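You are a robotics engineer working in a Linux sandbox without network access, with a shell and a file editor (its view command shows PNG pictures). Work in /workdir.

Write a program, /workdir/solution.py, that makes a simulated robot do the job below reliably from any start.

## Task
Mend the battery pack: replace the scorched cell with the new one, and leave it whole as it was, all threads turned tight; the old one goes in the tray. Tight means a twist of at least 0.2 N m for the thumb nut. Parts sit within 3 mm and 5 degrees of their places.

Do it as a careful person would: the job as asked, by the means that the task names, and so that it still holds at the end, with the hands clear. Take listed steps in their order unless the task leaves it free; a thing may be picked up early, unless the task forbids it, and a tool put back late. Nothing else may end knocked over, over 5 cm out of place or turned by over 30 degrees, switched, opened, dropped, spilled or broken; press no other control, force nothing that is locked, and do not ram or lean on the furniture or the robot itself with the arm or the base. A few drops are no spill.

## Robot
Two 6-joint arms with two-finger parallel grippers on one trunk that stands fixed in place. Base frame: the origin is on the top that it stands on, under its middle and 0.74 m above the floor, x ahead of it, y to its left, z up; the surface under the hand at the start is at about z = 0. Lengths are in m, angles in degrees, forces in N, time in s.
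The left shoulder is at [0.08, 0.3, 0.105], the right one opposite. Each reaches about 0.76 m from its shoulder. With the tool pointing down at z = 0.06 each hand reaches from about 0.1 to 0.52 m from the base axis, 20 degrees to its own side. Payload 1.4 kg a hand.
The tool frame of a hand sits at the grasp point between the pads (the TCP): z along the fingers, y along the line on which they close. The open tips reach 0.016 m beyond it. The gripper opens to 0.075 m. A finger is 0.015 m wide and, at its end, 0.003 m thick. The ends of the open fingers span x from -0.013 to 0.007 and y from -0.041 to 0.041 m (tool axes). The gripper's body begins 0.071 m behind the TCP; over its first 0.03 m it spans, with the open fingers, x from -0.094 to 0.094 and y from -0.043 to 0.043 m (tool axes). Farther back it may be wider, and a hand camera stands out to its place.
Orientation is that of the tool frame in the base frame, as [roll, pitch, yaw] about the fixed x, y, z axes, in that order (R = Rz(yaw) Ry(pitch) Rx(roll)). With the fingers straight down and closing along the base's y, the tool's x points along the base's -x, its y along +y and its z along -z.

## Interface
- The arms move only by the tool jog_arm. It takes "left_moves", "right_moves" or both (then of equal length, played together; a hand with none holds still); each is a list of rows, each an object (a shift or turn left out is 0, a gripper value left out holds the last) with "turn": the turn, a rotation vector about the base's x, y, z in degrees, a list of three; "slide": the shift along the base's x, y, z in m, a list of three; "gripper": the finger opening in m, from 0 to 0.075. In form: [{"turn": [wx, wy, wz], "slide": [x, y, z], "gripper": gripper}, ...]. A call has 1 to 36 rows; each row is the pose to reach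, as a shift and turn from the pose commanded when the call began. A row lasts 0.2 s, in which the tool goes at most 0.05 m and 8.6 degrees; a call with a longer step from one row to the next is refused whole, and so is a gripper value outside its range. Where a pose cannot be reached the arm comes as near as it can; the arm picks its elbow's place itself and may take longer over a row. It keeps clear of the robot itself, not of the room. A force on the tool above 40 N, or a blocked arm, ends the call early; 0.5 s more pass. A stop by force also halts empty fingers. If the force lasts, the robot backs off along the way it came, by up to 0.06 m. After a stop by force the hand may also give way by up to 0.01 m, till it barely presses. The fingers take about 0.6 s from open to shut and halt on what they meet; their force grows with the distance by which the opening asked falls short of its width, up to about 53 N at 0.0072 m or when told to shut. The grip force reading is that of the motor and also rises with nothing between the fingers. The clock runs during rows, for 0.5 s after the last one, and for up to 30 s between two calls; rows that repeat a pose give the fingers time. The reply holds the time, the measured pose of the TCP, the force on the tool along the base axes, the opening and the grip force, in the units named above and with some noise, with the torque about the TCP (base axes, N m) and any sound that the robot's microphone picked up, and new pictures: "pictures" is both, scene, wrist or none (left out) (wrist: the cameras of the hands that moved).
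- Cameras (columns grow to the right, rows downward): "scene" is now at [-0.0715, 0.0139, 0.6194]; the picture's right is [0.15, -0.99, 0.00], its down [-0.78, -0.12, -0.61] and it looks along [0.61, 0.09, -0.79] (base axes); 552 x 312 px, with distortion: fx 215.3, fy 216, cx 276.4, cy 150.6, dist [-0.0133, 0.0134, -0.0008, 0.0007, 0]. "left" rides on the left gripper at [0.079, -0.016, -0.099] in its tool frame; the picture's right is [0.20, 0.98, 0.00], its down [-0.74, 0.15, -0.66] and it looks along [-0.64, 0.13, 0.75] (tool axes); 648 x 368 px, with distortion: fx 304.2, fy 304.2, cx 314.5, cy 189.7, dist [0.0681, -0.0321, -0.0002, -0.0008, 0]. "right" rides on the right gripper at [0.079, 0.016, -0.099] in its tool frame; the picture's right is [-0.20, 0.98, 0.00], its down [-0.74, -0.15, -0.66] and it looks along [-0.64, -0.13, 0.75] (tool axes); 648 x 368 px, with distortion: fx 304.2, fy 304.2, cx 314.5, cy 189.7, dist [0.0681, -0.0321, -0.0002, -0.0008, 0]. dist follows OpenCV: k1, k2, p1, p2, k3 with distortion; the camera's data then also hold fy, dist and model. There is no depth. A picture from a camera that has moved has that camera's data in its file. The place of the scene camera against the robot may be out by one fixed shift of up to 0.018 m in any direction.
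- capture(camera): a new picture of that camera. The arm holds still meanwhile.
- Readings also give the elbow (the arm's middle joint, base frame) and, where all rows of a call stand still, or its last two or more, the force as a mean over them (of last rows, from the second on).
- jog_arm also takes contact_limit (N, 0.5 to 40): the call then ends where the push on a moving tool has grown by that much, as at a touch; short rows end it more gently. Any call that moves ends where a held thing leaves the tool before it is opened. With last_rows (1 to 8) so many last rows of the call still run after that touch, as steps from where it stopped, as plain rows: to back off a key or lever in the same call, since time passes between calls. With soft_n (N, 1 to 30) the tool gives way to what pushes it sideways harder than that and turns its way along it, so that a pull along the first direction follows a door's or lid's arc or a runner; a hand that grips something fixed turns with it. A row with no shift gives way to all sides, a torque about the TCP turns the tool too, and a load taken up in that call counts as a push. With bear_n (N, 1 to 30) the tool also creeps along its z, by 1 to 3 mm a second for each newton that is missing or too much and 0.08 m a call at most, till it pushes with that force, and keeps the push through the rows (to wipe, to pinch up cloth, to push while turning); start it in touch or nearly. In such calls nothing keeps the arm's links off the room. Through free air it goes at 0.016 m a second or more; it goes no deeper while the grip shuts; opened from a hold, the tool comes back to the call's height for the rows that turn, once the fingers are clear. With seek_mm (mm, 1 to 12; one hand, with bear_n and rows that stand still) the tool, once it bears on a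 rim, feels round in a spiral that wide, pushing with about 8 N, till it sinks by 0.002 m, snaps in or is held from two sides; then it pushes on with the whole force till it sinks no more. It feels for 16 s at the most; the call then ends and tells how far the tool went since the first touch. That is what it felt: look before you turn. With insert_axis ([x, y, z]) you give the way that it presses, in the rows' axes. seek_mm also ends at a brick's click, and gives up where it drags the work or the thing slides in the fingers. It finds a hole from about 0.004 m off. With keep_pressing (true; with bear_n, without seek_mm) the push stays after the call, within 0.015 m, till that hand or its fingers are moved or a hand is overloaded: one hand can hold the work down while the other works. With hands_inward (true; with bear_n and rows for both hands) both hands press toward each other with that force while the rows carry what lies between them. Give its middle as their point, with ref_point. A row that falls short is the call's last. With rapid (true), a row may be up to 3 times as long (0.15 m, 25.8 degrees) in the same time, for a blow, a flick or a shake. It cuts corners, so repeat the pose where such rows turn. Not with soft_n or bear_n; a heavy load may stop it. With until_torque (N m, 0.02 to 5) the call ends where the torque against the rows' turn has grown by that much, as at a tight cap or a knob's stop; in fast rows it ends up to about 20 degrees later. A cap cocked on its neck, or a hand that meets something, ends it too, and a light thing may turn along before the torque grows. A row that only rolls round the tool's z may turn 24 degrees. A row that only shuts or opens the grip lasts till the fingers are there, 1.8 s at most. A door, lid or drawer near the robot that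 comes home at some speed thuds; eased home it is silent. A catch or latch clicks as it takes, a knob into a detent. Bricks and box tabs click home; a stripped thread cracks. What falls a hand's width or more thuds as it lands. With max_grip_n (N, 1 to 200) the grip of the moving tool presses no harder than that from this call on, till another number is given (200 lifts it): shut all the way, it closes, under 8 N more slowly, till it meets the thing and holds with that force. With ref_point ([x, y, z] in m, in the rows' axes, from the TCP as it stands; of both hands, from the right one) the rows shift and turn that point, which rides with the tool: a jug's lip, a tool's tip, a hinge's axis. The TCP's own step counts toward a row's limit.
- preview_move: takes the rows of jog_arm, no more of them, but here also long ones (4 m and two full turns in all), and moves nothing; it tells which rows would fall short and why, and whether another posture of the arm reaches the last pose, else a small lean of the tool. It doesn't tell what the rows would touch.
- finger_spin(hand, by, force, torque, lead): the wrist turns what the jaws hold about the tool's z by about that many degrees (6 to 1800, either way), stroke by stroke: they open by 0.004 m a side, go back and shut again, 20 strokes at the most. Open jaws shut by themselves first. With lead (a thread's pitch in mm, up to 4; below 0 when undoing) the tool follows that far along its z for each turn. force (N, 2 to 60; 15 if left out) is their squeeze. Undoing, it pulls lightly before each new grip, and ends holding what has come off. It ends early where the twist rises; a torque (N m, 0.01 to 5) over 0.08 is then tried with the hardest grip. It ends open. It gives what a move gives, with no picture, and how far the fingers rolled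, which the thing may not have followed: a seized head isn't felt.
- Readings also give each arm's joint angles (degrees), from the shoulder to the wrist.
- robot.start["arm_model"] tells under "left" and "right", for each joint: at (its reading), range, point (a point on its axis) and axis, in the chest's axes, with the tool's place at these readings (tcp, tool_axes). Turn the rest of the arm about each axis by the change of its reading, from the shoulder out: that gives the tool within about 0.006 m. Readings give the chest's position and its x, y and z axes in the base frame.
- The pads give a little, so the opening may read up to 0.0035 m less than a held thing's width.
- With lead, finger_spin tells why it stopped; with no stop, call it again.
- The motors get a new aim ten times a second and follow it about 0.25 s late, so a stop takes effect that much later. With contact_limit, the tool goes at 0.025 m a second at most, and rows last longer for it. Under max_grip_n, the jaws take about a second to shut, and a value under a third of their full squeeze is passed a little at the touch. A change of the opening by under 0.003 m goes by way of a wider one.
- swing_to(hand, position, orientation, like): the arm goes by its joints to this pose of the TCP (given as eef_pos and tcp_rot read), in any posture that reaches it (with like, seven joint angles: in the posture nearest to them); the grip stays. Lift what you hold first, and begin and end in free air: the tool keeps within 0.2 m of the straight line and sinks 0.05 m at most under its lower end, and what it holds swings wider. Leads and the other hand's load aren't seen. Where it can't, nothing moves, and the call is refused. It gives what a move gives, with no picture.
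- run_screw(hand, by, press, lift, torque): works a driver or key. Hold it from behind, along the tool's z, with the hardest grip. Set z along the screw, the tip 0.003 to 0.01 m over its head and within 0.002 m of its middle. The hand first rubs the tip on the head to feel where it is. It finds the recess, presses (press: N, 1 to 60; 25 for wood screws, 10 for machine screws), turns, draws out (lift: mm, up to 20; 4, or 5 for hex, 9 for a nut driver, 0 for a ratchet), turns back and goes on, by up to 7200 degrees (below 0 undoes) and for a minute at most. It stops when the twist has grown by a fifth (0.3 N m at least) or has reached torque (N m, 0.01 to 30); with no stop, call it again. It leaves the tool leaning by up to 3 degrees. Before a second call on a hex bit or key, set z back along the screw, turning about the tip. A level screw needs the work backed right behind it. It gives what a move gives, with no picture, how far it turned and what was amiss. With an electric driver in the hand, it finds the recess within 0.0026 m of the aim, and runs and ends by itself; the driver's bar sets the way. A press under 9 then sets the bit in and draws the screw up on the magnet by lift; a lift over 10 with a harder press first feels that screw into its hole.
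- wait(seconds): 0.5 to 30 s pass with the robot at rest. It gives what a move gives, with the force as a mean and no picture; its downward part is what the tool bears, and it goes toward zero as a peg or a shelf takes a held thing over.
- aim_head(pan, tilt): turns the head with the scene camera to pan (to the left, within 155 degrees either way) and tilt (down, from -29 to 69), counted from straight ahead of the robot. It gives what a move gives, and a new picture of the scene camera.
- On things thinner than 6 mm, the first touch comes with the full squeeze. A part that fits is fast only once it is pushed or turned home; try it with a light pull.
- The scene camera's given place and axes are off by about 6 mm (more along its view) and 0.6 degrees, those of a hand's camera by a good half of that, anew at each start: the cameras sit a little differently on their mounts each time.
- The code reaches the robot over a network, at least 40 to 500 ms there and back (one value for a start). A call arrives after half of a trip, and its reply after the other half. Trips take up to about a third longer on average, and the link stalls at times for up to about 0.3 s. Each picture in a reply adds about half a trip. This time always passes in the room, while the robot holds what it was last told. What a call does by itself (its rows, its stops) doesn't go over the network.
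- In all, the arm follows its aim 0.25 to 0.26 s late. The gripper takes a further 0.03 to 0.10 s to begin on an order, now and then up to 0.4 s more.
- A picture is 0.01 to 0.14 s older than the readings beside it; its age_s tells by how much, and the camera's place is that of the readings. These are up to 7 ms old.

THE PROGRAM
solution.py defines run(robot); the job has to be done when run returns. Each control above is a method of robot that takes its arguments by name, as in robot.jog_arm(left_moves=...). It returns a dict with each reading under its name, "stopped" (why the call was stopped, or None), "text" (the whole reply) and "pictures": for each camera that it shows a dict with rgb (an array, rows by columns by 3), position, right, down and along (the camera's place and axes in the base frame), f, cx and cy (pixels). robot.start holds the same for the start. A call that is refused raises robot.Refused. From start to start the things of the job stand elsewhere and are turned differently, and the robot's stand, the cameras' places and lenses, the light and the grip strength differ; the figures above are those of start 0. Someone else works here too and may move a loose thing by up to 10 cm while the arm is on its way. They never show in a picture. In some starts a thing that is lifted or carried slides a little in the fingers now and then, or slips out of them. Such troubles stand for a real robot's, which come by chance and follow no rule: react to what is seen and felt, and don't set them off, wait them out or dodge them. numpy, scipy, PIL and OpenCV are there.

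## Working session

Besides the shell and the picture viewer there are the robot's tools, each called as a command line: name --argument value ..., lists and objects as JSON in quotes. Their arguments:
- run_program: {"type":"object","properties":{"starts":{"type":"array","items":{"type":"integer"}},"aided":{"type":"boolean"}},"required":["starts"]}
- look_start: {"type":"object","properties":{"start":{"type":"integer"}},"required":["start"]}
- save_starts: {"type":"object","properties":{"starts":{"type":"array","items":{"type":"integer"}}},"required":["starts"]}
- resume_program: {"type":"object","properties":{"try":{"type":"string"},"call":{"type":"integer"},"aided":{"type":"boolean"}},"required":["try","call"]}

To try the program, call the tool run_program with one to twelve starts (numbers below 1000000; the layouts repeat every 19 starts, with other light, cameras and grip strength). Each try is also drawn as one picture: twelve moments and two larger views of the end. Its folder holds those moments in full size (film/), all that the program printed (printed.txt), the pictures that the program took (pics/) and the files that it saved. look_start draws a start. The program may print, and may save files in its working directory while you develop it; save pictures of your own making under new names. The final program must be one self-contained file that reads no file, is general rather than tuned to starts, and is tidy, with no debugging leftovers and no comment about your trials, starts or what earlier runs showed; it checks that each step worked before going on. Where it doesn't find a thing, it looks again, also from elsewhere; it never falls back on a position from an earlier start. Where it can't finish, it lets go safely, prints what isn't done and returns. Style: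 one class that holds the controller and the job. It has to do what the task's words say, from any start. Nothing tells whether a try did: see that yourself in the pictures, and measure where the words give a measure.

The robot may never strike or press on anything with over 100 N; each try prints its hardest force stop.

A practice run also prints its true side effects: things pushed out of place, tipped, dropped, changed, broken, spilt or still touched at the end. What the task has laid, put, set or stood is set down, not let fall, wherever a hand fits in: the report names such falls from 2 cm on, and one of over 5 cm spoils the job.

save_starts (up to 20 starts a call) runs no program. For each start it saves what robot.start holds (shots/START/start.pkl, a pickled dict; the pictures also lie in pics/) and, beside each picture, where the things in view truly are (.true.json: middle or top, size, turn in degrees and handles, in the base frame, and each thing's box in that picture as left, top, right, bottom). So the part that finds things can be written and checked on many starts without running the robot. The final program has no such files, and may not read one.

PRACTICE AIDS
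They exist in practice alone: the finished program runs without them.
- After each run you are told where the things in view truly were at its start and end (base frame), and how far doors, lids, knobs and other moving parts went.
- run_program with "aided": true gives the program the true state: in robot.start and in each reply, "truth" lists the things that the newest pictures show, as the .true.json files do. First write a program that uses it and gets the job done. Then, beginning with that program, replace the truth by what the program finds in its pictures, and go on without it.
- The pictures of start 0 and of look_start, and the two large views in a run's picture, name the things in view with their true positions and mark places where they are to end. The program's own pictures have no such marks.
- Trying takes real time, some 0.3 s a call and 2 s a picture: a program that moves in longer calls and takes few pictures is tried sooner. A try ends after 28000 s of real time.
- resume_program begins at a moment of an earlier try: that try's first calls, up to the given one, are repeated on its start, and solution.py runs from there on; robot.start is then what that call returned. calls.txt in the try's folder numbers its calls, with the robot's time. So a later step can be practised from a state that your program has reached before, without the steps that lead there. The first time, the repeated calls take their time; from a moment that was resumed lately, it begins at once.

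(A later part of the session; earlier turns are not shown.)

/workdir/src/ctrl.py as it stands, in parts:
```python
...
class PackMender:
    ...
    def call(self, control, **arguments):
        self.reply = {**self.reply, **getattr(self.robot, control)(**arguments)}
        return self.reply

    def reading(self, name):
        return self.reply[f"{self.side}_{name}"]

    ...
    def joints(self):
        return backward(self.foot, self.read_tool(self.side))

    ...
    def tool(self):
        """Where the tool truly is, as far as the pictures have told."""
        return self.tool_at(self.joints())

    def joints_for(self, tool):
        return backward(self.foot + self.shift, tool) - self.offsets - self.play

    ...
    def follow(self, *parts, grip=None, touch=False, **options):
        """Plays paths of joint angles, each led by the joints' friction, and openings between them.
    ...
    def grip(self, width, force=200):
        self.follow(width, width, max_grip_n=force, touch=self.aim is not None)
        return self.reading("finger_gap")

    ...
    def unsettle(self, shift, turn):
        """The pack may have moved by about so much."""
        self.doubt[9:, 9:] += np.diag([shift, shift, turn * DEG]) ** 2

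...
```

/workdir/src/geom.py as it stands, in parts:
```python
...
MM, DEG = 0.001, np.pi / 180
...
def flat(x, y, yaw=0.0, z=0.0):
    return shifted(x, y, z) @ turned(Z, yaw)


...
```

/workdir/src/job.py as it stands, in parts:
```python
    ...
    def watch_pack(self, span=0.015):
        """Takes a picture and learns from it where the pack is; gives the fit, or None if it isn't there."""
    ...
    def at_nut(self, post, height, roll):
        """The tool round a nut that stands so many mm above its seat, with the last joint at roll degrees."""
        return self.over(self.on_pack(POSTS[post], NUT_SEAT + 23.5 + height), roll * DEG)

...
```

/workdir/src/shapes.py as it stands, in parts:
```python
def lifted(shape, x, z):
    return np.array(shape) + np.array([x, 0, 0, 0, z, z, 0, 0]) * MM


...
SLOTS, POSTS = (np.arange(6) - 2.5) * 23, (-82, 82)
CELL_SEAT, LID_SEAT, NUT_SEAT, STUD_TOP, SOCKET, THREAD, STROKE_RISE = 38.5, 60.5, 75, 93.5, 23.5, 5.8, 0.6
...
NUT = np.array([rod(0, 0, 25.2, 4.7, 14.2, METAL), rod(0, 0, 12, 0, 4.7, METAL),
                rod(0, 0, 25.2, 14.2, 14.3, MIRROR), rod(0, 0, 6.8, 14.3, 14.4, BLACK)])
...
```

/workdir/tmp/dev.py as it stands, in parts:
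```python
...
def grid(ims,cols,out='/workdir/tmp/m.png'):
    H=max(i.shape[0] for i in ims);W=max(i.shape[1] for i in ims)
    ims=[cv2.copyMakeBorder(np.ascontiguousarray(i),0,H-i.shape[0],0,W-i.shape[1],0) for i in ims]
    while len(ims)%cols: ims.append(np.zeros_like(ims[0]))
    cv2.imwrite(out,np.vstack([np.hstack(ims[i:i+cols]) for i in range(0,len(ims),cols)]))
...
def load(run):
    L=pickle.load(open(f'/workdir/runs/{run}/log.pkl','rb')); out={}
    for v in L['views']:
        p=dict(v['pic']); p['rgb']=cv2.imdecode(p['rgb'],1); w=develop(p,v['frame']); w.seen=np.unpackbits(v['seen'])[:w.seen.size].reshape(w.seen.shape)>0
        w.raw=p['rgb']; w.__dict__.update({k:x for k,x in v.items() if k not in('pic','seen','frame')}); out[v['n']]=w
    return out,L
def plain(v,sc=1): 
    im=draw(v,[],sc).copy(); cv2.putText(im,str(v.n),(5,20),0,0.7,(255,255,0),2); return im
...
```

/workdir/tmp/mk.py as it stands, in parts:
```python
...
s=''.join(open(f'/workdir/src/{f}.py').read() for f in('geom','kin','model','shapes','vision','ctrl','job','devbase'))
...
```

```bash
cd /workdir; grep -n "" runs/014_start0/printed.txt | sed -n '/MARK fit_new_cell/,$p' | cut -c1-190
```

```text
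178:#170 t=482 r=876 MARK fit_new_cell
179:#171 t=485 r=878 travel to [283. 359. 105.] [ 16.   0. 109.  70.  -0.  -1.] room 22 miss [-0.5 -2.   2.   0.1 -0.7 -0.1]
180:    truth old(427,212,37 y18 t180)
181:#172 t=485 r=880 sight new cell  False 0.49 74 [-3.2 -0.2 -2.1  0.4 -0.1 -0. ] at [279.4 358.5  31.9]
182:#173 t=488 r=882 travel to [263. 354. 150.] [ 16.  -6. 104.  80.  -1.  -1.] room 32 miss [ 0.9  0.2  0.8 -0.2  0.3 -0.1]
183:#174 t=488 r=883 sight new cell WIDE True 0.85 99 [ -3.1   0.1  -2.1   0.3  -0.2 -12. ] at [279.5 358.8  31.9]
184:#175 t=491 r=885 travel to [280. 359. 103.] [ 16.  -2. 110.  70.  -1.  -4.] room 22 miss [ 2.4  0.9 -2.2  0.5  0.1  0.1]
185:#176 t=491 r=887 sight new cell  True 0.73 110 [ 0.7 -0.3 -1.2  0.3  0.1  0. ] at [280.2 358.5  30.7]
186:#177 t=493 r=889 move [280.4 358.1  75.2] miss [-2.  -0.3  0.6  0.1 -0.2 -0.2] F [-0.9, 0.4, -0.8]
187:#178 t=493 r=890 sight new cell  True 0.66 123 [ 0.  -0.2 -1.2  0.2  0.2  0. ] at [280.3 358.3  29.6]
188:#179 t=496 r=892 move [280.5 357.7  64.1] miss [ 1.6  1.1  1.8  0.2 -0.1 -0.1] F [-0.2, 0.6, -1.1]
189:#180 t=497 r=893 move [280.5 357.7  64.1] miss [-1.9 -0.7 -2.1 -0.5  0.3  0. ] F [0.1, 0.9, -0.1]
190:#181 t=499 r=895 grip 0.000 tool [282.4 358.5  66.2] F [-0.5, 0.5, -0.3] [0.02, 0.01, 0.03] gap 0.0172 36.0
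191:#182 t=506 r=903 travel to [250.  51. 107.] [-60.  11.  96.  71.  -1.  55.] room -2 miss [ 1.4 -0.8  1.4 -0.1 -0.   0.2]
192:    truth cell(248,57,70 y-108 t179)
193:#183 t=506 r=904 in hand new cell 0.68 93 [-0.   0.1 -0.1  0.3  0.2 -0. ] [ 2.2  0.1 36.4]
194:#183 t=506 r=904 pack 0.78 353 [-1.4 -1.9 -0.8 -0.5  0.3 -0.5] off [ 0.7 -0.1  1.4  0.8  2.2] at [296.1  42.6] -117.4
195:#184 t=509 r=907 move [289.5  31.  107. ] miss [-1.1  1.2 -2.7  0.   0.4  0.1] F [0.7, -1.9, 0.7]
196:    truth cell(289,33,74 y-108 t180)
197:#185 t=509 r=908 in hand new cell 0.47 42 [0. 0. 0. 0. 0. 0.] [ 2.2  0.1 36.4]
198:#185 t=509 r=908 pack 0.85 307 [ 0.1  0.8  0.1  0.3 -0.2  0.1] off [ 0.7 -0.1  1.4  0.8  2.2] at [295.9  42.5] -117.4
199:#186 t=511 r=910 move [289.3  30.9 102.5] miss [ 0.8 -1.2  1.  -0.2 -0.3 -0.2] F [1.1, -0.5, -1.4]
200:#187 t=513 r=912 move [289.3  30.9 102.5] miss [-0.4  1.  -1.   0.2  0.  -0.1] F [1.1, -0.9, 1.0]
201:#188 t=514 r=913 move [289.3  30.9 102.5] miss [-0.4  0.8 -0.7  0.2 -0.1  0.1] F [1.3, -1.6, 0.3]
202:#189 t=516 r=916 touch [289.3  30.9  90.5] miss [ 0.9 -0.3  3.4  0.1 -0.1  0.2] F [-1.9, 3.9, -2.0]
203:#190 t=518 r=919 touch [288.4  31.2  70. ] miss [-0.3  0.2 -3.9  0.3  0.2  0.2] F [-0.1, -2.9, 4.6]
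204:#191 t=520 r=921 touch [288.7  31.   72.8] miss [-0.4 -0.3 -1.3  0.1  0.  -0.1] F [1.9, -3.4, 4.4]
205:#192 t=521 r=923 grip 0.029 tool [288.6  32.6  72. ] F [0.3, -0.8, 0.7] [0.04, -0.01, 0.03] gap 0.0287 0.2
206:#193 t=523 r=925 move [288.6  32.6 107. ] miss [-0.2 -1.3  3.2 -0.3 -0.2  0. ] F [-2.4, 2.4, -1.3]
207:#193 t=523 r=925 MARK fit_lid
208:#194 t=530 r=930 travel to [101. 107.  65.] [-92. -22. 135.  65.  -1. 106.] room 5 miss [ 0.5 -0.9 -1.3 -0.1 -0.   0.3]
209:    truth cell(288,35,39 y-108 t180)
210:#195 t=530 r=932 sight lid  True 0.77 320 [ 0.6  1.   2.7 -0.1  0.2 -0.1] at [120.6 101.    2.7]
211:#196 t=533 r=935 move [101.9 107.9  30.7] miss [-0.5  1.   1.4  0.1 -0.1 -0.2] F [-0.9, -1.0, -0.5]
212:#197 t=533 r=938 sight lid  False 0.65 326 [ 0.4  0.4 -0.1  0.1  0.   0.1] at [121.  101.4   2.6]
213:#198 t=542 r=945 travel to [141. 136. 145.] [-69. -21. 115.  78.  -8.  49.] room -4 miss [ 0.  -0.8 -1.3 -0.2  0.4  0.2]
214:#199 t=542 r=950 sight lid WIDE True 0.98 410 [ 1.3  0.5 -1.2  0.3 -0.1  0.2] at [122.  101.5   1.5]
215:#200 t=550 r=955 travel to [103. 108.  67.] [-91. -21. 134.  65.  -2. 107.] room 22 miss [ 0.9  0.3  0.8 -0.5 -0.7 -0.4]
216:#201 t=550 r=960 sight lid  True 0.71 217 [-0.9 -0.4  0.8 -0.1  0.2 -0.2] at [121.1 101.1   2.3]
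217:#202 t=554 r=963 move [102.4 107.9  30.4] miss [ 1.4 -1.1 -0.5 -0.1 -0.   0.2] F [0.8, -1.1, -0.3]
218:#203 t=554 r=968 sight lid  False 0.61 247 [-0.2  0.3  0.3 -0.1 -0.1 -0.1] at [120.9 101.3   2.6]
219:#204 t=561 r=973 travel to [141. 136. 145.] [-68. -20. 115.  77.  -8.  49.] room -2 miss [-2.8  0.9 -0.5 -0.5  0.7 -0. ]
220:#205 t=561 r=979 sight lid WIDE True 0.98 410 [ 1.7  0.5 -0.9  0.  -0.2  0.5] at [122.8 101.6   1.4]
221:#206 t=569 r=985 travel to [104. 108.  67.] [-91. -21. 135.  65.  -2. 106.] room 22 miss [ 1.2 -0.2  0.9 -0.6 -0.7 -0.4]
222:#207 t=569 r=987 sight lid  True 0.72 216 [-1.1 -0.2  1.2 -0.1  0.2 -0.3] at [121.7 101.4   2.6]
223:#208 t=572 r=990 move [103.  108.2  30.7] miss [ 0.3 -0.6 -0.1  0.   0.1  0.6] F [-0.4, 1.4, -1.5]
224:#209 t=572 r=994 sight lid  False 0.56 227 [-0.6 -0.2  0.1 -0.1 -0.1 -0.1] at [121.1 101.2   2.7]
225:#210 t=580 r=999 travel to [142. 137. 145.] [-69. -20. 115.  77.  -8.  49.] room -3 miss [-1.6  3.1 -1.3 -0.4  0.9 -0.1]
226:#211 t=580 r=1005 sight lid WIDE True 0.99 411 [ 1.3 -0.2 -1.1  0.1 -0.2  0.3] at [123.  101.2   1.5]
227:#212 t=587 r=1011 travel to [104. 108.  67.] [-91. -21. 135.  66.  -1. 107.] room 22 miss [ 0.8 -3.2  1.9 -0.9 -0.5 -0.3]
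228:#213 t=587 r=1014 sight lid  True 0.74 241 [-1.9 -0.1  0.8 -0.   0.1 -0.5] at [121.1 101.1   2.3]
229:#214 t=591 r=1017 move [102.4 108.   30.4] miss [ 0.5  1.1 -0.2  0.1 -0.   0. ] F [-0.4, -0.2, -0.4]
230:#215 t=591 r=1020 sight lid  True 0.70 386 [-0.2  0.2  0.5 -0.1 -0.2  0.1] at [120.9 101.3   2.8]
231:#216 t=595 r=1023 move [102.2 108.2  20.8] miss [ 0.6 -0.4  0.2  0.1 -0.   0.1] F [1.8, -1.4, -0.4]
232:#217 t=597 r=1025 grip 0.000 tool [102.5 108.8  20.7] F [1.4, -0.3, 0.1] [0.02, 0.01, -0.01] gap 0.0266 36.2
233:#219 t=609 r=1044 travel to [265.  81. 120.] [ -38.    3.  102.   74.   -1. -103.] room 11 miss [-2.5  0.2  0.3 -0.5 -0.4  0.3]
234:    truth spacer(255,65,109 y-118 t1) board(256,65,123 y-118 t1)
235:#220 t=609 r=1046 in hand lid 0.61 229 [ 0.2  0.1 -0.1  0.  -0.   0.1] [20.   0.1 17.8]
236:#220 t=609 r=1050 pack 0.68 333 [-0.6  0.2 -0.8  0.1  0.3 -0. ] off [ 0.6 -0.1  1.4  0.8  2.2] at [296.2  42.3] -117.5
237:#221 t=615 r=1057 move [305.6  60.  118.2] miss [ 1.8 -0.5 -0.1 -0.1  0.3  0.2] F [0.2, 0.0, -1.6]
238:    truth spacer(292,45,107 y-118 t1) board(292,45,121 y-118 t0)
239:#222 t=615 r=1059 in hand lid 0.51 192 [0. 0. 0. 0. 0. 0.] [20.   0.1 17.8]
240:#222 t=615 r=1060 pack 0.97 71 [ 0.6  1.4  0.3  0.1 -0.  -0.2] off [ 0.6 -0.1  1.4  0.8  2.2] at [296.1  42.3] -117.5
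241:#223 t=617 r=1062 move [305.5  60.  115.2] miss [ 0.5  0.6 -0.7  0.2  0.1 -0. ] F [-0.7, -0.3, -1.0]
242:#224 t=619 r=1064 move [305.5  60.  115.2] miss [ 0.6 -0.2  0.5 -0.1 -0.3 -0.1] F [-1.8, 2.1, -2.2]
243:#225 t=620 r=1066 move [305.5  60.  115.2] miss [-0.3  0.6  0.3  0.1 -0.1 -0.1] F [-0.7, 0.1, -0.5]
244:#226 t=622 r=1070 touch [305.5  60.  103.2] miss [ 0.4 -0.2  2.   0.1 -0.1 -0.1] F [-1.2, 1.0, -3.2]
245:#227 t=625 r=1076 touch [305.1  60.2  73.2] miss [-0.1 -0.1 -4.4  0.3  0.1 -0.2] F [-3.5, 2.6, 1.1]
246:#228 t=626 r=1078 touch [305.2  60.3  76.7] miss [-0.2  0.3 -2.1  0.1  0.  -0. ] F [0.8, -0.9, 0.0]
247:#229 t=628 r=1081 grip 0.039 tool [305.6  59.8  78.7] F [0.0, -0.5, 1.2] [0.06, -0.02, 0.0] gap 0.0388 0.1
248:#230 t=629 r=1082 move [305.6  59.8 113.7] miss [-1.3  1.9 -1.3  0.2  0.2  0.1] F [2.9, -0.8, 1.2]
249:#230 t=629 r=1082 MARK fit_nut 0
250:#231 t=634 r=1086 travel to [220. 160.  52.] [-29. -13. 131.  60.  -1. -81.] room 14 miss [ 1.9 -0.3 -3.5  0.4 -0.4 -0.2]
251:    truth spacer(294,44,67 y-117 t0) board(294,45,81 y-117 t0)
252:#232 t=634 r=1087 sight nut 0  True 0.78 100 [-0.4  1.1 -2.8 -0.1  0.1  0. ] at [219.6 161.1  -2.8]
253:#233 t=637 r=1089 move [219.6 161.2  30.7] miss [ 1.4 -0.9  2.8  0.  -0.4  0.2] F [0.0, 0.6, 0.0]
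254:#234 t=637 r=1090 sight nut 0  True 0.83 126 [ 0.2  0.6 -1.1 -0.1  0.3  0. ] at [219.8 161.8  -3.9]
255:#235 t=639 r=1092 move [219.9 161.8  19.6] miss [ 1.   0.6  1.2 -0.1  0.1  0.1] F [0.2, -0.6, -0.7]
256:#236 t=640 r=1093 move [219.9 161.8  19.6] miss [-1.7 -0.6 -1.3  0.   0.2 -0. ] F [-1.4, 1.4, -1.2]
257:#237 t=642 r=1095 grip 0.000 tool [221.7 162.4  20.8] F [-1.3, -0.3, 1.0] [0.01, -0.02, 0.03] gap 0.0239 36.5
258:#238 t=647 r=1101 travel to [335. 116. 126.] [-28.  17.  84.  77.  -1. -53.] room 7 miss [-1.   0.6 -1.1  0.1  0.  -0.2]
259:    truth nut(331,115,115 y52 t1)
260:#239 t=647 r=1103 in hand nut 0 0.86 101 [ 1.5  0.5 -1.5  0.4  3.1 -0. ] [ 3.1  0.5 23.3]
261:#239 t=647 r=1103 pack 0.85 249 [-0.7  1.7 -1.9  0.2  0.6  0.2] off [ 0.6 -0.1  1.4  0.8  2.2] at [296.5  42.4] -117.5
262:#240 t=649 r=1105 move [336.3 115.3 120.9] miss [-0.7 -1.3  4.2  0.1 -0.4 -0.2] F [0.5, 0.7, -0.3]
263:#241 t=651 r=1107 move [336.3 115.3 120.9] miss [-0.   1.9 -1.3 -0.2  0.2  0.4] F [-1.6, 0.3, -1.8]
264:#242 t=652 r=1109 move [336.3 115.3 120.9] miss [-0.1 -0.3  1.4 -0.2  0.1  0. ] F [3.1, -2.2, 1.5]
265:#243 t=654 r=1113 touch [336.3 115.3 108.9] miss [ 0.1 -1.   0.7 -0.2 -0.1  0. ] F [-1.5, 0.5, -1.0]
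266:#244 t=656 r=1119 touch [336.2 116.3  99.2] miss [ 0.   0.  -3.8  0.2  0.  -0.1] F [2.8, -1.5, 2.9]
267:#245 t=657 r=1124 touch [336.2 116.3 102. ] miss [ 0.  -0.4 -1.4 -0.   0.  -0.1] F [5.4, -4.2, 2.8]
268:#246 t=658 r=1126 grip 0.036 tool [335.9 116.8 103.3] F [3.3, -2.2, 1.6] [0.05, 0.02, -0.01] gap 0.0358 0.1
269:#247 t=660 r=1127 move [335.9 116.8 118.3] miss [-0.5 -0.8 -0.1 -0.  -0.1 -0.2] F [1.0, -0.6, -0.2]
270:#247 t=660 r=1127 MARK fit_nut 1
271:#248 t=666 r=1133 travel to [140. -80.  52.] [-79.  36.  72.  70.  -1.  -1.] room 18 miss [-0.4  0.8 -3.6  0.2 -0.3 -0.1]
272:#249 t=666 r=1134 sight nut 1  False 0.29 28 [ -9.9 -30.    0.   -0.   -0.    0. ] at [ 130.1 -110.     0. ]
273:#250 t=669 r=1136 travel to [130. -41. 145.] [-79.  16.  80.  72.  -1.  -6.] room 38 miss [-2.  -0.3  0.3 -0.2 -0.5  0.1]
274:#251 t=669 r=1138 sight nut 1 WIDE False 0.33 25 [ -97.2 -129.    -0.1   -0.     0.    71. ] at [  42.8 -209.    -0.1]
275:#252 t=672 r=1139 travel to [130. -41. 145.] [-79.  15.  81.  72.   0.  -6.] room 40 miss [ 0.9 -2.2  1.7 -0.1  0.1 -0. ]
276:#253 t=672 r=1141 sight nut 1 WIDE False 0.33 25 [ -97.7 -128.8   -0.2   -0.     0.    80. ] at [  42.3 -208.8   -0.2]
277:#254 t=676 r=1144 travel to [182. -38. 136.] [-68.  14.  85.  71. -19.  63.] room 44 miss [ 1.1  1.9  0.4  0.2 -0.  -0.2]
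278:#255 t=676 r=1145 sight nut 1 WIDE False 0.34 27 [-122.    12.7   -0.1   -0.    -0.    77. ] at [ 18.  -67.3  -0.1]
279:Trying again: the nut 1 can't be found
280:#256 t=678 r=1147 grip 0.075 tool [181.3 -39.5 135.5] F [0.6, -2.9, 0.8] [0.07, -0.03, 0.02] gap 0.0751 0.2
281:#257 t=680 r=1148 move [181.3 -39.5 175.5] miss [-0.1 -0.6 -1.1  0.1 -0.   0.1] F [-1.7, 3.4, -2.7]
282:#258 t=682 r=1151 travel to [140. -80.  52.] [-81.  35.  73.  69.  -1.  12.] room 22 miss [ 1.8  0.  -1.5 -0.  -0.4  0.2]
283:#259 t=682 r=1152 sight nut 1  False 0.24 28 [-14.8 -11.5   0.1  -0.   -0.    0. ] at [125.2 -91.5   0.1]
284:#260 t=685 r=1154 travel to [130. -41. 145.] [-79.  16.  81.  72.   0.  -6.] room 36 miss [ 0.5  0.3  3.1 -0.3  0.1 -0. ]
285:#261 t=685 r=1156 sight nut 1 WIDE False 0.33 25 [ -98.1 -128.6   -0.2   -0.    -0.    95. ] at [  41.9 -208.6   -0.2]
286:#262 t=687 r=1158 travel to [130. -41. 145.] [-79.  16.  80.  72.  -0.  -6.] room 40 miss [-0.5 -0.3 -1.6  0.2 -0.  -0.2]
287:#263 t=687 r=1160 sight nut 1 WIDE False 0.86 12 [96.9 51.3 -0.1 -0.   0.  98. ] at [236.9 -28.7  -0.1]
288:#264 t=691 r=1163 travel to [182. -38. 136.] [-68.  14.  85.  71. -19.  63.] room 44 miss [-1.1  0.8  1.3  0.1  0.  -0.2]
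289:#265 t=691 r=1164 sight nut 1 WIDE False 0.35 26 [-139.9    7.2    0.1   -0.    -0.    98. ] at [  0.1 -72.8   0.1]
290:Trying again: the nut 1 can't be found
291:#266 t=693 r=1165 grip 0.075 tool [183.4 -38.5 134.6] F [1.1, -1.7, 1.3] [0.06, -0.04, 0.01] gap 0.075 0.1
292:#267 t=695 r=1166 move [183.4 -38.5 174.6] miss [ 0.3  0.1 -2.5  0.2  0.1  0.1] F [-0.4, 3.1, -2.3]
293:#268 t=698 r=1168 travel to [140. -80.  52.] [-80.  34.  75.  69.  -1.  13.] room 22 miss [ 1.7 -2.9 -1.1  0.1 -0.5  0.4]
294:#269 t=698 r=1170 sight nut 1  False 0.35 39 [-15.2  -9.6   0.   -0.   -0.    0. ] at [124.8 -89.6   0. ]
295:#270 t=700 r=1172 travel to [130. -41. 145.] [-79.  16.  80.  72.   0.  -6.] room 35 miss [-0.6  1.9  4.4 -0.5  0.1 -0.1]
296:#271 t=700 r=1174 sight nut 1 WIDE False 0.29 22 [ -96.7 -128.4    0.1   -0.    -0.    92. ] at [  43.3 -208.4    0.1]
297:#272 t=703 r=1175 travel to [130. -41. 145.] [-79.  16.  80.  72.   0.  -6.] room 40 miss [-0.4  0.5 -1.   0.1  0.2 -0. ]
298:#273 t=703 r=1177 sight nut 1 WIDE False 0.36 27 [ -96.8 -129.5   -0.1   -0.    -0.    95. ] at [  43.2 -209.5   -0.1]
299:#274 t=707 r=1180 travel to [182. -38. 136.] [-68.  14.  85.  71. -19.  63.] room 44 miss [-0.6  0.6  0.1 -0.2 -0.1 -0.5]
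300:#275 t=707 r=1182 sight nut 1 WIDE True 0.78 69 [  1.9  -8.9   0.4   0.    0.  101. ] at [141.9 -88.9   0.4]
301:#276 t=710 r=1184 travel to [142. -89.  53.] [-81.  36.  71.  70.  -1.  16.] room 22 miss [ 0.6 -0.3 -4.4  0.9 -0.2  0.4]
302:#277 t=710 r=1186 sight nut 1  False 0.38 48 [-8.6 -5.6  0.4 -0.   0.   0. ] at [133.4 -94.5   0.8]
303:#278 t=713 r=1188 travel to [131. -50. 145.] [-79.  18.  78.  72.  -0.  -6.] room 38 miss [ 2.1 -0.1  7.1 -0.8 -0.2  0.1]
304:#279 t=713 r=1190 sight nut 1 WIDE False 0.36 28 [ -99.8 -119.1   -0.1    0.    -0.   108. ] at [  42.2 -207.9    0.3]
305:#280 t=715 r=1191 travel to [131. -50. 145.] [-79.  18.  77.  73.  -0.  -6.] room 39 miss [ 0.4  0.6 -0.8 -0.1  0.  -0. ]
306:#281 t=715 r=1193 sight nut 1 WIDE False 0.79 22 [-105.4 -208.8   -0.6    0.    -0.    96. ] at [  36.5 -297.7   -0.2]
307:#282 t=719 r=1195 travel to [184. -47. 136.] [-68.  16.  82.  72. -19.  63.] room 47 miss [-2.4 -0.5 -1.   0.1 -0.2 -0.1]
308:#283 t=719 r=1197 sight nut 1 WIDE False 0.32 26 [-113.7   36.3   -0.5   -0.    -0.    90. ] at [ 28.3 -52.5  -0.1]
309:Trying again: the nut 1 can't be found
310:#284 t=721 r=1198 grip 0.075 tool [186.8 -46.  137. ] F [-0.4, 0.1, -0.3] [0.0, -0.04, 0.03] gap 0.075 0.1
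311:#285 t=723 r=1200 move [186.8 -46.  177. ] miss [-0.5  0.4 -3.6  0.2  0.1  0.1] F [-2.0, 3.5, -3.3]
312:#286 t=726 r=1202 travel to [142. -89.  53.] [-81.  37.  71.  70.  -1.  16.] room 22 miss [ 2.3 -1.8 -0.9  0.2 -0.4 -0.2]
313:#287 t=726 r=1204 sight nut 1  True 0.86 111 [-1.4 -1.6 -2.1  0.1 -0.1 -0. ] at [140.5 -90.5  -1.6]
314:#288 t=728 r=1205 move [140.5 -90.5  31.9] miss [-1.3  0.2 -0.5 -0.2 -0.  -0.2] F [-1.3, 4.8, -1.4]
315:#289 t=728 r=1207 sight nut 1  False 0.28 23 [-21.1 -12.1  -0.2   0.   -0.   -0. ] at [ 119.4 -102.6   -1.8]
316:#290 t=731 r=1209 travel to [141. -50. 145.] [-79.  19.  77.  73.  -2.   9.] room 16 miss [ 0.8  2.2  2.6 -0.3  0.6  0.1]
317:#291 t=731 r=1211 sight nut 1 WIDE False 0.52 30 [111.7  40.    1.9  -0.1  -0.  102. ] at [252.2 -50.5   0.2]
318:#292 t=734 r=1213 travel to [130. -51. 145.] [-79.  18.  78.  73.  -1.  -6.] room 38 miss [-0.4 -2.   1.6 -0.3 -0.7  0.5]
319:#293 t=734 r=1214 sight nut 1 WIDE False 0.94 15 [ 96.6  60.6   1.5  -0.1  -0.1 102. ] at [237.2 -29.9  -0.1]
320:#294 t=738 r=1217 travel to [183. -48. 136.] [-68.  16.  82.  71. -19.  62.] room 48 miss [-2.2  0.6 -0.7  0.4 -0.1 -0.9]
321:#295 t=738 r=1218 sight nut 1 WIDE False 0.48 10 [ -71.3 -308.8    2.1   -0.1   -0.   102. ] at [  69.2 -399.3    0.5]
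322:Traceback (most recent call last):
323:  File "solution.py", line 1478, in run
324:    try: job(s)
325:         ~~~^^^
326:  File "solution.py", line 1470, in job
327:    for k in (0,1): s.attempt(s.fit_nut,k)
328:                    ~~~~~~~~~^^^^^^^^^^^^^
329:  File "solution.py", line 1445, in attempt
330:    s.mark(' '.join([step.__name__]+list(map(str,a)))); return super().attempt(step,*a)
331:                                                               ~~~~~~~~~~~~~~~^^^^^^^^^
332:  File "solution.py", line 1399, in attempt
333:    return step(*arguments)
334:  File "solution.py", line 1346, in fit_nut
335:    self.fetch(name, grasp(10.5)[None], grasp(10.5, np.arange(-30, 41, 10)))
336:    ~~~~~~~~~~^^^^^^^^^^^^^^^^^^^^^^^^^^^^^^^^^^^^^^^^^^^^^^^^^^^^^^^^^^^^^^
337:  File "solution.py", line 1050, in fetch
338:    if not self.pick(name, grasps):
339:           ~~~~~~~~~^^^^^^^^^^^^^^
340:  File "solution.py", line 1041, in pick
341:    if self.locate(name):
342:       ~~~~~~~~~~~^^^^^^
343:  File "solution.py", line 962, in locate
344:    raise RuntimeError(f"the {name} can't be found")
345:RuntimeError: the nut 1 can't be found
346:
347:#295 t=738 r=1218 MARK end
```

```bash
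cd /workdir; cat tmp/dev.py; grep -n "nut" runs/014_start0/printed.txt | sed -n 1,60p | cut -c1-170 | grep -n -i "grip\|MARK\|in hand\|(1[34][0-9],-" | head -20
```

```text
import pickle,sys,time
for f in ('geom','kin','model','shapes','vision'): exec(open(f'/workdir/src/{f}.py').read())
def camframe(p): return pose(p['position'],Rotation.from_matrix(np.c_[p['right'],p['down'],p['along']]).as_matrix())
def toolframe(r,h): return pose(r[h+'_eef_pos'],Rotation.from_euler('xyz',r[h+'_tcp_rot'],degrees=True).as_matrix())
def draw(view,res,sc=2,crop=None):
    im=(np.clip(view.rgb*0.6,0,1)**0.8*255).astype(np.uint8)[:,:,::-1].copy(); im[~view.seen]=(im[~view.seen]*0.7+[50,0,0]).astype(np.uint8)
    im=cv2.resize(im,None,fx=sc,fy=sc,interpolation=cv2.INTER_CUBIC)
    for r in res:
        if not hasattr(r,'edges'): continue
        px=project(view,apply(r.frame,r.edges.points))
        for p,s,m in zip(px,r.sure,r.miss):
            c=(0,255,255) if s>0.15 and abs(m)<1 else (255,0,255)
            cv2.circle(im,(int(((p[0]+.5)*sc-.5)*8),int(((p[1]+.5)*sc-.5)*8)),6,c,-1,cv2.LINE_AA,3)
    return im[::-1,::-1]
def grid(ims,cols,out='/workdir/tmp/m.png'):
    H=max(i.shape[0] for i in ims);W=max(i.shape[1] for i in ims)
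    ims=[cv2.copyMakeBorder(np.ascontiguousarray(i),0,H-i.shape[0],0,W-i.shape[1],0) for i in ims]
    while len(ims)%cols: ims.append(np.zeros_like(ims[0]))
    cv2.imwrite(out,np.vstack([np.hstack(ims[i:i+cols]) for i in range(0,len(ims),cols)]))
np.set_printoptions(precision=2,suppress=True,linewidth=170)
def show(d): return np.r_[d[:3]*1000,np.degrees(d[3:])].round(2)
def bundle(views,frames,build,par,free,iters=4,reaches=(4,3,2,2),others=None):
    """build(par)->shape (or list per view); refine par[free] and the frames"""
    par=dict(par); frames=list(frames)
    for it in range(iters):
        n=len(free); H=np.eye(n)/2.0**2; g=np.zeros(n); fits=[]
        for k,v in enumerate(views):
            sh=np.array(build(par,k)); f=fit(v,sh,frames[k],spread(10,10,10,5,5,5),reaches=(reaches[it],)*2,others=others[k] if others else ()); frames[k]=f.frame; fits.append(f)
            if f.count<30: continue
            e=f.edges; S=sh[e.solids]
            c=np.c_[S[:,:2],S[:,4]]; h=np.c_[S[:,2:4],S[:,5]-S[:,4]]; u=(e.points-c)/h
            now=project(v,apply(f.frame,e.points)); miss=((f.goal-now)*f.across).sum(1)
            Jp=[]
            for name in free:
                q=dict(par); q[name]+=0.01; S=np.array(build(q,k))[e.solids]
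                pts=np.c_[S[:,:2],S[:,4]]+u*np.c_[S[:,2:4],S[:,5]-S[:,4]]
                Jp.append(((project(v,apply(f.frame,pts))-now)*f.across).sum(1)/0.01)
            Jp=np.array(Jp).T
            Jf=np.stack([((project(v,apply(nudged(f.frame,1e-5*d),e.points))-now)*f.across).sum(1)/1e-5 for d in np.eye(6)],1)
            w=f.sure*(1-(miss/(reaches[it]+0.3)).clip(-1,1)**2)**2
            A=Jf.T@(w[:,None]*Jf)+np.eye(6)*1e2; B=Jf.T@(w[:,None]*Jp)
            H+=Jp.T@(w[:,None]*Jp)-B.T@np.linalg.solve(A,B); g+=Jp.T@(w*miss)-B.T@np.linalg.solve(A,Jf.T@(w*miss))
        d=np.linalg.solve(H,g)
        for name,x in zip(free,d): par[name]+=x
        print('it',it,'support',np.round([f.support for f in fits],2))
    sd=np.sqrt(np.diag(np.linalg.inv(H)))
    print(', '.join(f'{n}={par[n]:.2f}({s:.2f})' for n,s in zip(free,sd)))
    return par,fits
def load(run):
    L=pickle.load(open(f'/workdir/runs/{run}/log.pkl','rb')); out={}
    for v in L['views']:
        p=dict(v['pic']); p['rgb']=cv2.imdecode(p['rgb'],1); w=develop(p,v['frame']); w.seen=np.unpackbits(v['seen'])[:w.seen.size].reshape(w.seen.shape)>0
        w.raw=p['rgb']; w.__dict__.update({k:x for k,x in v.items() if k not in('pic','seen','frame')}); out[v['n']]=w
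    return out,L
def plain(v,sc=1): 
    im=draw(v,[],sc).copy(); cv2.putText(im,str(v.n),(5,20),0,0.7,(255,255,0),2); return im
def crop(v,point,half=40,sc=6,res=()):
    c=np.rint(project(v,np.array([point]))[0]).astype(int); im=draw(v,res,sc)[::-1,::-1]
    im=cv2.copyMakeBorder(np.ascontiguousarray(im),*[half*sc]*4,0); c=c.clip(0,[647,367])
    o=np.ascontiguousarray(im[c[1]*sc:(c[1]+2*half)*sc,c[0]*sc:(c[0]+2*half)*sc][::-1,::-1])
    d=apply(inverse(v.frame),point)[2]; cv2.line(o,(10,30),(10+int(0.01/d*v.lens[0,0]*sc),30),(255,255,0),2); cv2.putText(o,str(v.n),(5,20),0,0.6,(255,255,0),1); return o
3:55:#45 t=104 r=206 MARK take_nut_off 0
15:83:#83 t=233 r=427 in hand nut 0 0.93 102 [ 0.4  0.1 -0.5 -0.   1.2  0. ] [ 0.6  0.1 23.3]
17:87:#85 t=238 r=434 in hand nut 0 0.89 101 [ 0.1 -0.1 -0.2 -0.2  0.5  0. ] [ 0.7  0.  23.2]
18:92:#89 t=246 r=442 MARK take_nut_off 1
31:121:#126 t=370 r=699 in hand nut 1 0.97 107 [ 0.3  0.2 -0.3  0.   0.5 -0. ] [ 0.3  0.2 22.6]
32:124:    truth nut(139,-74,30 y134 t1)
33:125:#128 t=377 r=711 in hand nut 1 0.89 107 [ 0.3  0.  -0.5  0.   0.1 -0. ] [ 0.5  0.2 22.1]
34:132:    truth nut(141,-82,8 y134 t0)
35:249:#230 t=629 r=1082 MARK fit_nut 0
39:260:#239 t=647 r=1103 in hand nut 0 0.86 101 [ 1.5  0.5 -1.5  0.4  3.1 -0. ] [ 3.1  0.5 23.3]
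40:270:#247 t=660 r=1127 MARK fit_nut 1
```

```bash
cd /workdir; cat > tmp/v1.py <<'E'
exec(open('/workdir/tmp/dev.py').read())
V,L=load('014_start0')
grid([plain(V[n]) for n in (128,249,251,255,275,287,289,291)],2)
for n in (249,251,255,275,287,289):
    print(n,[(t['name'],np.round(np.array(t['centre'])*1000)) for t in V[n].truth if 'nut' in t['name']])
E
python3 tmp/v1.py
```

```text
249 [('thumb nut', array([141., -82.,   8.]))]
251 [('thumb nut', array([141., -82.,   8.]))]
255 [('thumb nut', array([141., -82.,   8.]))]
275 [('thumb nut', array([141., -82.,   8.]))]
287 [('thumb nut', array([141., -82.,   8.]))]
289 [('thumb nut', array([141., -82.,   8.]))]
```

View /workdir/tmp/m.png

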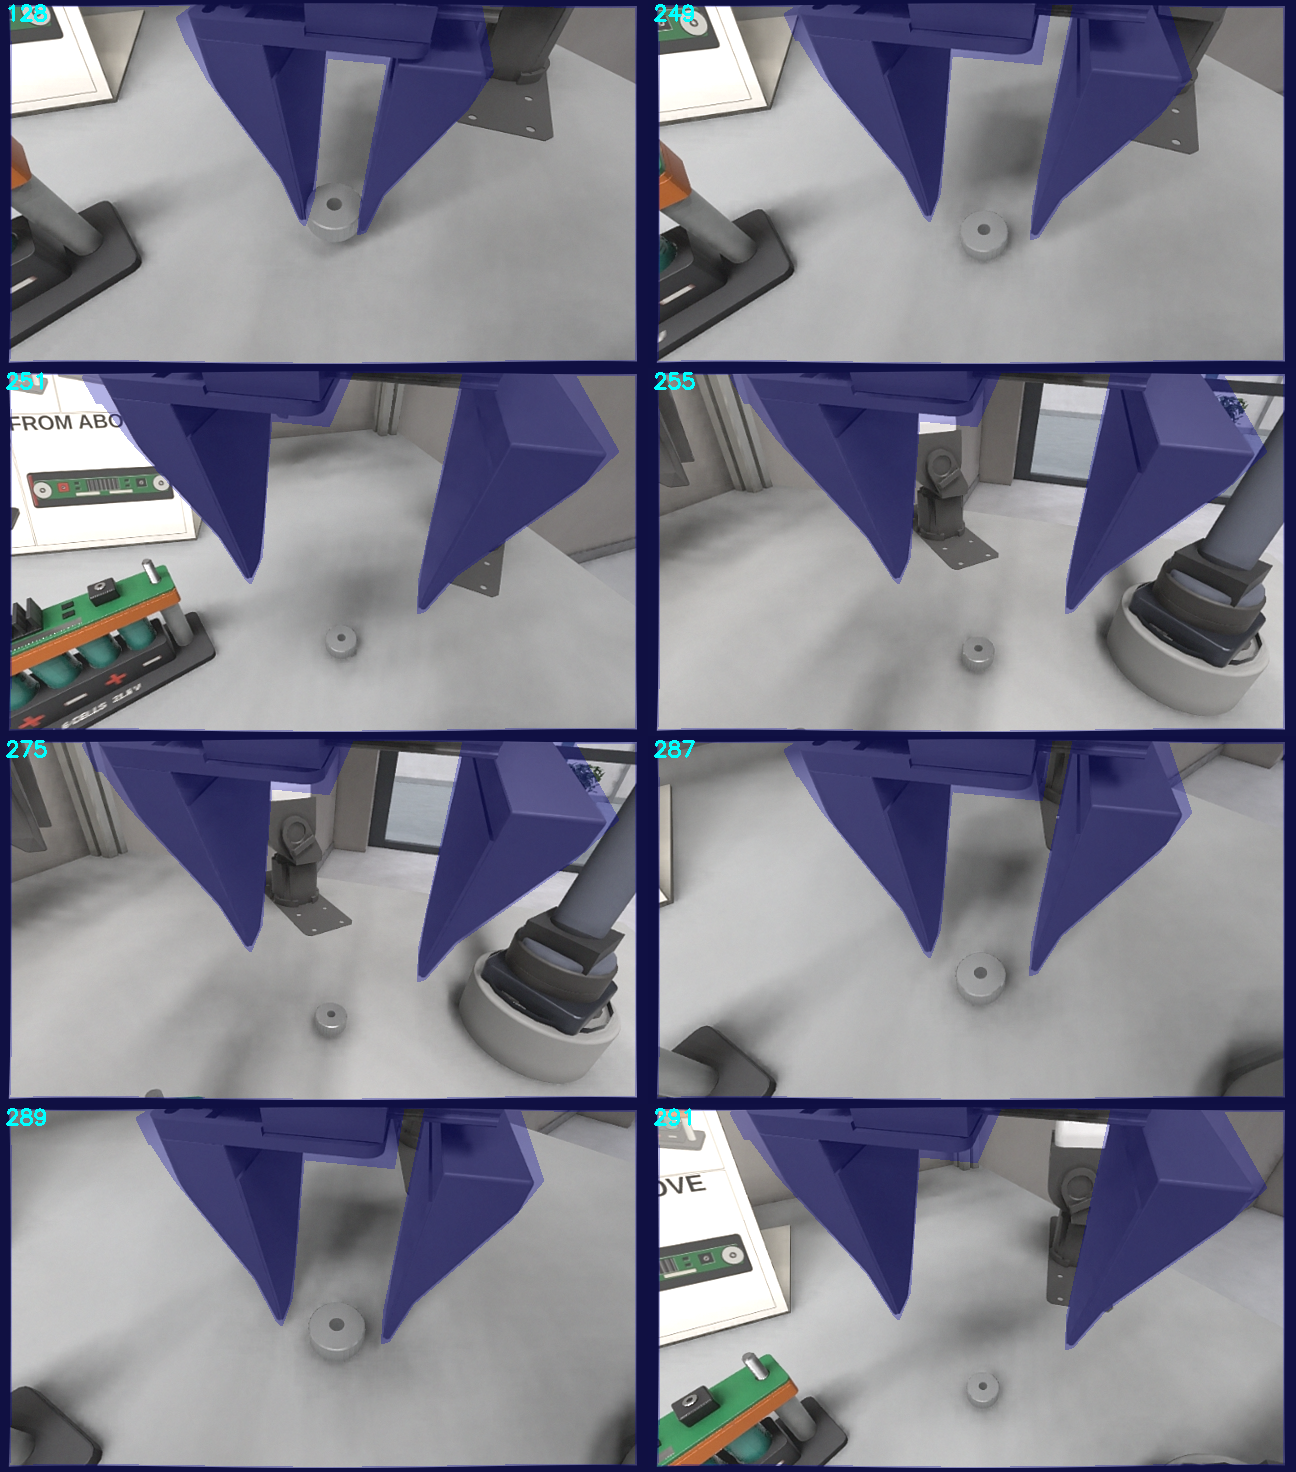

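```bash
cd /workdir; cat > tmp/e7.py <<'E'
def nut(s,tag):
    s.call('capture',camera=s.side)
    n=[t for t in s.reply['truth'] if 'nut' in t['name']]; b=[t for t in s.reply['truth'] if 'base' in t['name']]
    n=min(n,key=lambda t:np.linalg.norm(np.array(t['centre'])-s.tool()[:3,3]))
    print('RESULT',tag,'nut z %.1f yaw %.0f tilt %.1f'%(n['centre'][2]*1000,n['yaw'],n['tilt']),'base',[(round(t['yaw']),round(t['centre'][2]*1000,1)) for t in b],'J6 %.0f'%(s.joints()[5]/DEG),'z %.1f'%(s.tool()[2,3]*1000),'F',s.reading('contact_force'),s.reading('ft_torque'))
def job(s):
    s.pack=flat(0.2096,0.0612,139.1*DEG); s.fitted['nut 0']=lifted(NUT,POSTS[0],NUT_SEAT+5.4); s.unsettle(0.002,2)
    s.watch_pack(); nut(s,'begin')
    s.grip(0.022); nut(s,'gripped')
    roll=110
    for k in range(10):
        s.follow(s.joints_for(s.at_nut(0,5.8,roll-np.array([6,12,18.]))),touch=True); roll-=18; nut(s,'turn')
        if abs(s.reading('ft_torque')[2])>0.09: break
    for up in (3,6,9):
        s.follow(s.joints_for(s.at_nut(0,5.8+up,np.array([roll+5]*2))),touch=True); nut(s,'pull %d'%up)
E
python3 tmp/mk.py tmp/e7.py runs/014_start8 "take_nut_off 0"; sed -n 74,82p runs/014_start8/calls.txt | cut -c1-200; python3 - <<'E'
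import pickle
exec(open('/workdir/tmp/dev.py').read())
for run in ('014_start8','014_start9','014_start0'):
    L=pickle.load(open(f'/workdir/runs/{run}/log.pkl','rb'))
    for n,c,k,r in L['log']:
        if c=='jog_arm' and k.get('rapid') and n<135:
            side='left' if 'left_moves' in k else 'right'
            print(run[-1],n,len(k[side+'_moves']),r[side+'_contact_force'],r[side+'_ft_torque'][2],r[side+'_eef_pos'][2],r[side+'_finger_gap'],end=' | ')
            if len(k[side+'_moves'])<36: print()
        if n>81: break
E
```

```text
resume at call 45
74 193.2 s capture
75 202.2 s jog_arm
76 203.8 s jog_arm
77 203.9 s capture
78 212.9 s jog_arm
79 214.5 s jog_arm
80 214.6 s capture
81 221.1 s capture
82 228.3 s jog_arm
8 51 36 [1.5, -2.4, 0.6] 0.07 0.1073 0.0358 | 8 52 5 [1.3, -0.6, -0.3] 0.02 0.101 0.0358 | 
8 54 36 [3.5, -4.3, 1.8] 0.03 0.1095 0.0362 | 8 55 5 [0.1, 0.1, -0.5] -0.01 0.105 0.0362 | 
8 57 36 [3.1, -5.1, 3.2] 0.09 0.1092 0.0362 | 8 58 5 [-0.3, -1.4, 0.5] 0.02 0.1049 0.0362 | 
8 60 36 [2.8, -4.5, 2.5] 0.07 0.1083 0.0357 | 8 61 5 [1.6, -3.8, 1.1] -0.01 0.1049 0.0357 | 
8 63 36 [2.9, -4.6, 1.5] 0.04 0.1082 0.0359 | 8 64 5 [1.3, -2.3, 0.3] -0.01 0.105 0.0359 | 
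8 66 36 [3.2, -5.5, 1.2] 0.07 0.1088 0.0362 | 8 67 5 [-0.4, -0.5, 0.0] 0.03 0.1064 0.0362 | 
8 69 36 [1.6, -1.6, 1.4] 0.08 0.1097 0.0359 | 8 70 5 [1.3, -1.5, 0.1] -0.01 0.1081 0.0359 | 
8 72 36 [2.7, -4.5, 2.1] 0.07 0.1085 0.0358 | 8 73 5 [0.5, -2.5, 0.8] 0.05 0.1071 0.0358 | 
8 75 36 [1.0, -1.5, 1.0] 0.08 0.1084 0.0361 | 8 76 5 [1.3, -1.7, 0.5] 0.03 0.1082 0.0361 | 
8 78 36 [3.9, -5.8, 2.4] 0.06 0.1089 0.036 | 8 79 5 [0.3, 1.2, -1.2] -0.01 0.1097 0.036 | 
9 54 36 [4.0, 0.3, 0.7] 0.11 0.1056 0.0357 | 9 55 6 [-0.8, -0.7, -0.6] 0.07 0.1001 0.0357 | 
9 57 36 [2.9, 0.6, 2.0] 0.06 0.1046 0.0357 | 9 58 6 [-2.6, -0.6, -1.2] 0.04 0.0999 0.0356 | 
9 60 36 [3.1, 0.7, 1.1] 0.07 0.1056 0.0356 | 9 61 6 [0.4, 0.9, -0.4] -0.04 0.1017 0.0356 | 
9 63 36 [0.7, 0.3, 0.4] 0.04 0.1054 0.0356 | 9 64 6 [-0.3, -0.8, -1.0] 0.06 0.1012 0.0356 | 
9 66 36 [2.6, 0.1, 0.5] 0.05 0.1064 0.0356 | 9 67 6 [-1.3, -1.6, -1.5] 0.06 0.1023 0.0356 | 
9 69 36 [3.6, 0.2, 2.2] 0.04 0.1074 0.0356 | 9 70 6 [-0.8, -1.4, -0.6] 0.05 0.1041 0.0356 | 
9 72 36 [3.0, 0.7, 2.0] 0.07 0.1074 0.0356 | 9 73 6 [-1.0, -1.6, -0.8] 0.05 0.1041 0.0356 | 
9 75 36 [2.9, 1.0, 0.6] 0.05 0.1076 0.0356 | 9 76 6 [0.2, -0.6, -0.8] -0.01 0.1058 0.0356 | 
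9 78 36 [3.5, 0.4, -0.3] 0.06 0.1065 0.0356 | 9 79 6 [0.3, -1.1, -0.1] 0.1 0.1048 0.0356 | 
9 81 36 [0.2, 1.8, 0.2] 0.02 0.1073 0.0356 | 9 82 6 [1.5, 0.0, -0.3] 0.05 0.1069 0.0356 | 
0 51 36 [4.7, -2.8, 2.5] 0.03 0.1091 0.0361 | 0 52 6 [0.5, -1.3, 0.0] 0.01 0.1053 0.0361 | 
0 54 36 [4.7, -3.4, 2.1] 0.02 0.1063 0.0364 | 0 55 5 [1.6, -1.7, 0.1] 0.05 0.1021 0.0364 | 
0 57 36 [1.9, 0.8, 0.7] 0.05 0.1058 0.0359 | 0 58 6 [-2.5, 1.2, -2.6] 0.01 0.1035 0.0359 | 
0 60 36 [4.4, -3.4, 1.9] 0.04 0.1057 0.0359 | 0 61 6 [-0.3, 0.6, -0.2] 0.04 0.1031 0.0359 | 
0 63 36 [2.5, -1.4, 1.3] 0.04 0.1073 0.0363 | 0 64 5 [1.6, -1.1, 0.7] -0.02 0.1059 0.0363 | 
0 66 36 [3.1, -2.4, 1.3] 0.04 0.1057 0.0363 | 0 67 5 [1.4, -1.1, 0.8] 0.02 0.1042 0.0363 | 
0 69 36 [0.9, -0.3, 0.7] 0.01 0.1062 0.0359 | 0 70 5 [-2.2, 1.1, -2.1] 0.0 0.1062 0.0359 | 
0 72 36 [2.5, -3.0, -0.7] 0.06 0.1061 0.0358 | 0 73 5 [1.3, -1.3, 0.0] 0.01 0.1065 0.0358 | 
0 75 36 [4.1, -4.0, 1.8] 0.03 0.1047 0.036 | 0 76 5 [1.7, -0.7, 0.4] 0.03 0.1068 0.036 | 
0 78 36 [2.3, -1.9, 1.6] 0.03 0.1067 0.036 | 0 79 5 [1.1, -2.1, -0.2] 0.03 0.1076 0.036 | 
```

resume_program --try "014_start8" --call 77 --aided true

```text
start 8: the program ran to its end; ended at 228 s after 30 calls; force stops 0; side effects: pack nut0 is still touched; picture: runs/015_start8/film.png
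truly, at the start (base frame, m): pack base middle [0.184, -0.015, 0.047], turned -178.0 degrees; cell middle [0.577, 0.237, 0.033], turned 99.0 degrees; contact board middle [0.184, -0.015, 0.081], turned -178.0 degrees; thumb nut middle [0.266, -0.011, 0.083], turned -178.0 degrees; thumb nut middle [0.102, -0.018, 0.083], turned -178.0 degrees; pack scrap top [0.395, 0.078, 0.004], turned -121.0 degrees; cell holder middle [0.502, 0.29, 0.012], turned -135.0 degrees; tray middle [0.395, 0.078, 0.018], turned -121.0 degrees; leaflet middle [0.51, -0.118, 0.133], turned -125.0 degrees
truly, at the end (base frame, m): pack base middle [0.208, 0.063, 0.047], turned 139.0 degrees; cell middle [0.251, 0.025, 0.039], turned 139.0 degrees; cell middle [0.234, 0.04, 0.039], turned 139.0 degrees; cell middle [0.216, 0.055, 0.039], turned 140.0 degrees; cell middle [0.313, 0.287, 0.033], turned 135.0 degrees; cell middle [0.182, 0.086, 0.039], turned 139.0 degrees; cell spacer middle [0.207, 0.063, 0.068], turned 139.0 degrees; contact board middle [0.207, 0.063, 0.081], turned 139.0 degrees; thumb nut middle [0.27, 0.009, 0.102], turned -108.0 degrees; thumb nut middle [0.146, 0.117, 0.083], turned 139.0 degrees; scorched cell middle [0.199, 0.071, 0.039], turned 140.0 degrees; pack scrap top [0.395, 0.078, 0.004], turned -121.0 degrees; tray middle [0.395, 0.078, 0.018], turned -121.0 degrees; leaflet middle [0.51, -0.118, 0.133], turned -125.0 degrees; cell holder middle [0.502, 0.29, 0.012], turned -135.0 degrees
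urn nut z 90.0 yaw -162 tilt 1.0 base [(139, 47.0)] J6 -16 z 1 | RESULT turn nut z 89.0 yaw -143 tilt 1.0 base [(139, 47.0)] J6 -34 z 1 | RESULT turn nut z 90.0 yaw -123 tilt 1.0 base [(139, 47.0)] J6 -52 z 1 | RESULT turn nut z 90.0 yaw -104 tilt 1.0 base [(139, 47.0)] J6 -70 z 1 | RESULT pull 3 nut z 97.0 yaw -108 tilt 1.0 base [(139, 47.0)] J6 -65 z | RESULT pull 6 nut z 100.0 yaw -108 tilt 1.0 base [(139, 47.0)] J6 -65  | RESULT pull 9 nut z 102.0 yaw -108 tilt 1.0 base [(139, 47.0)] J6 -65
```

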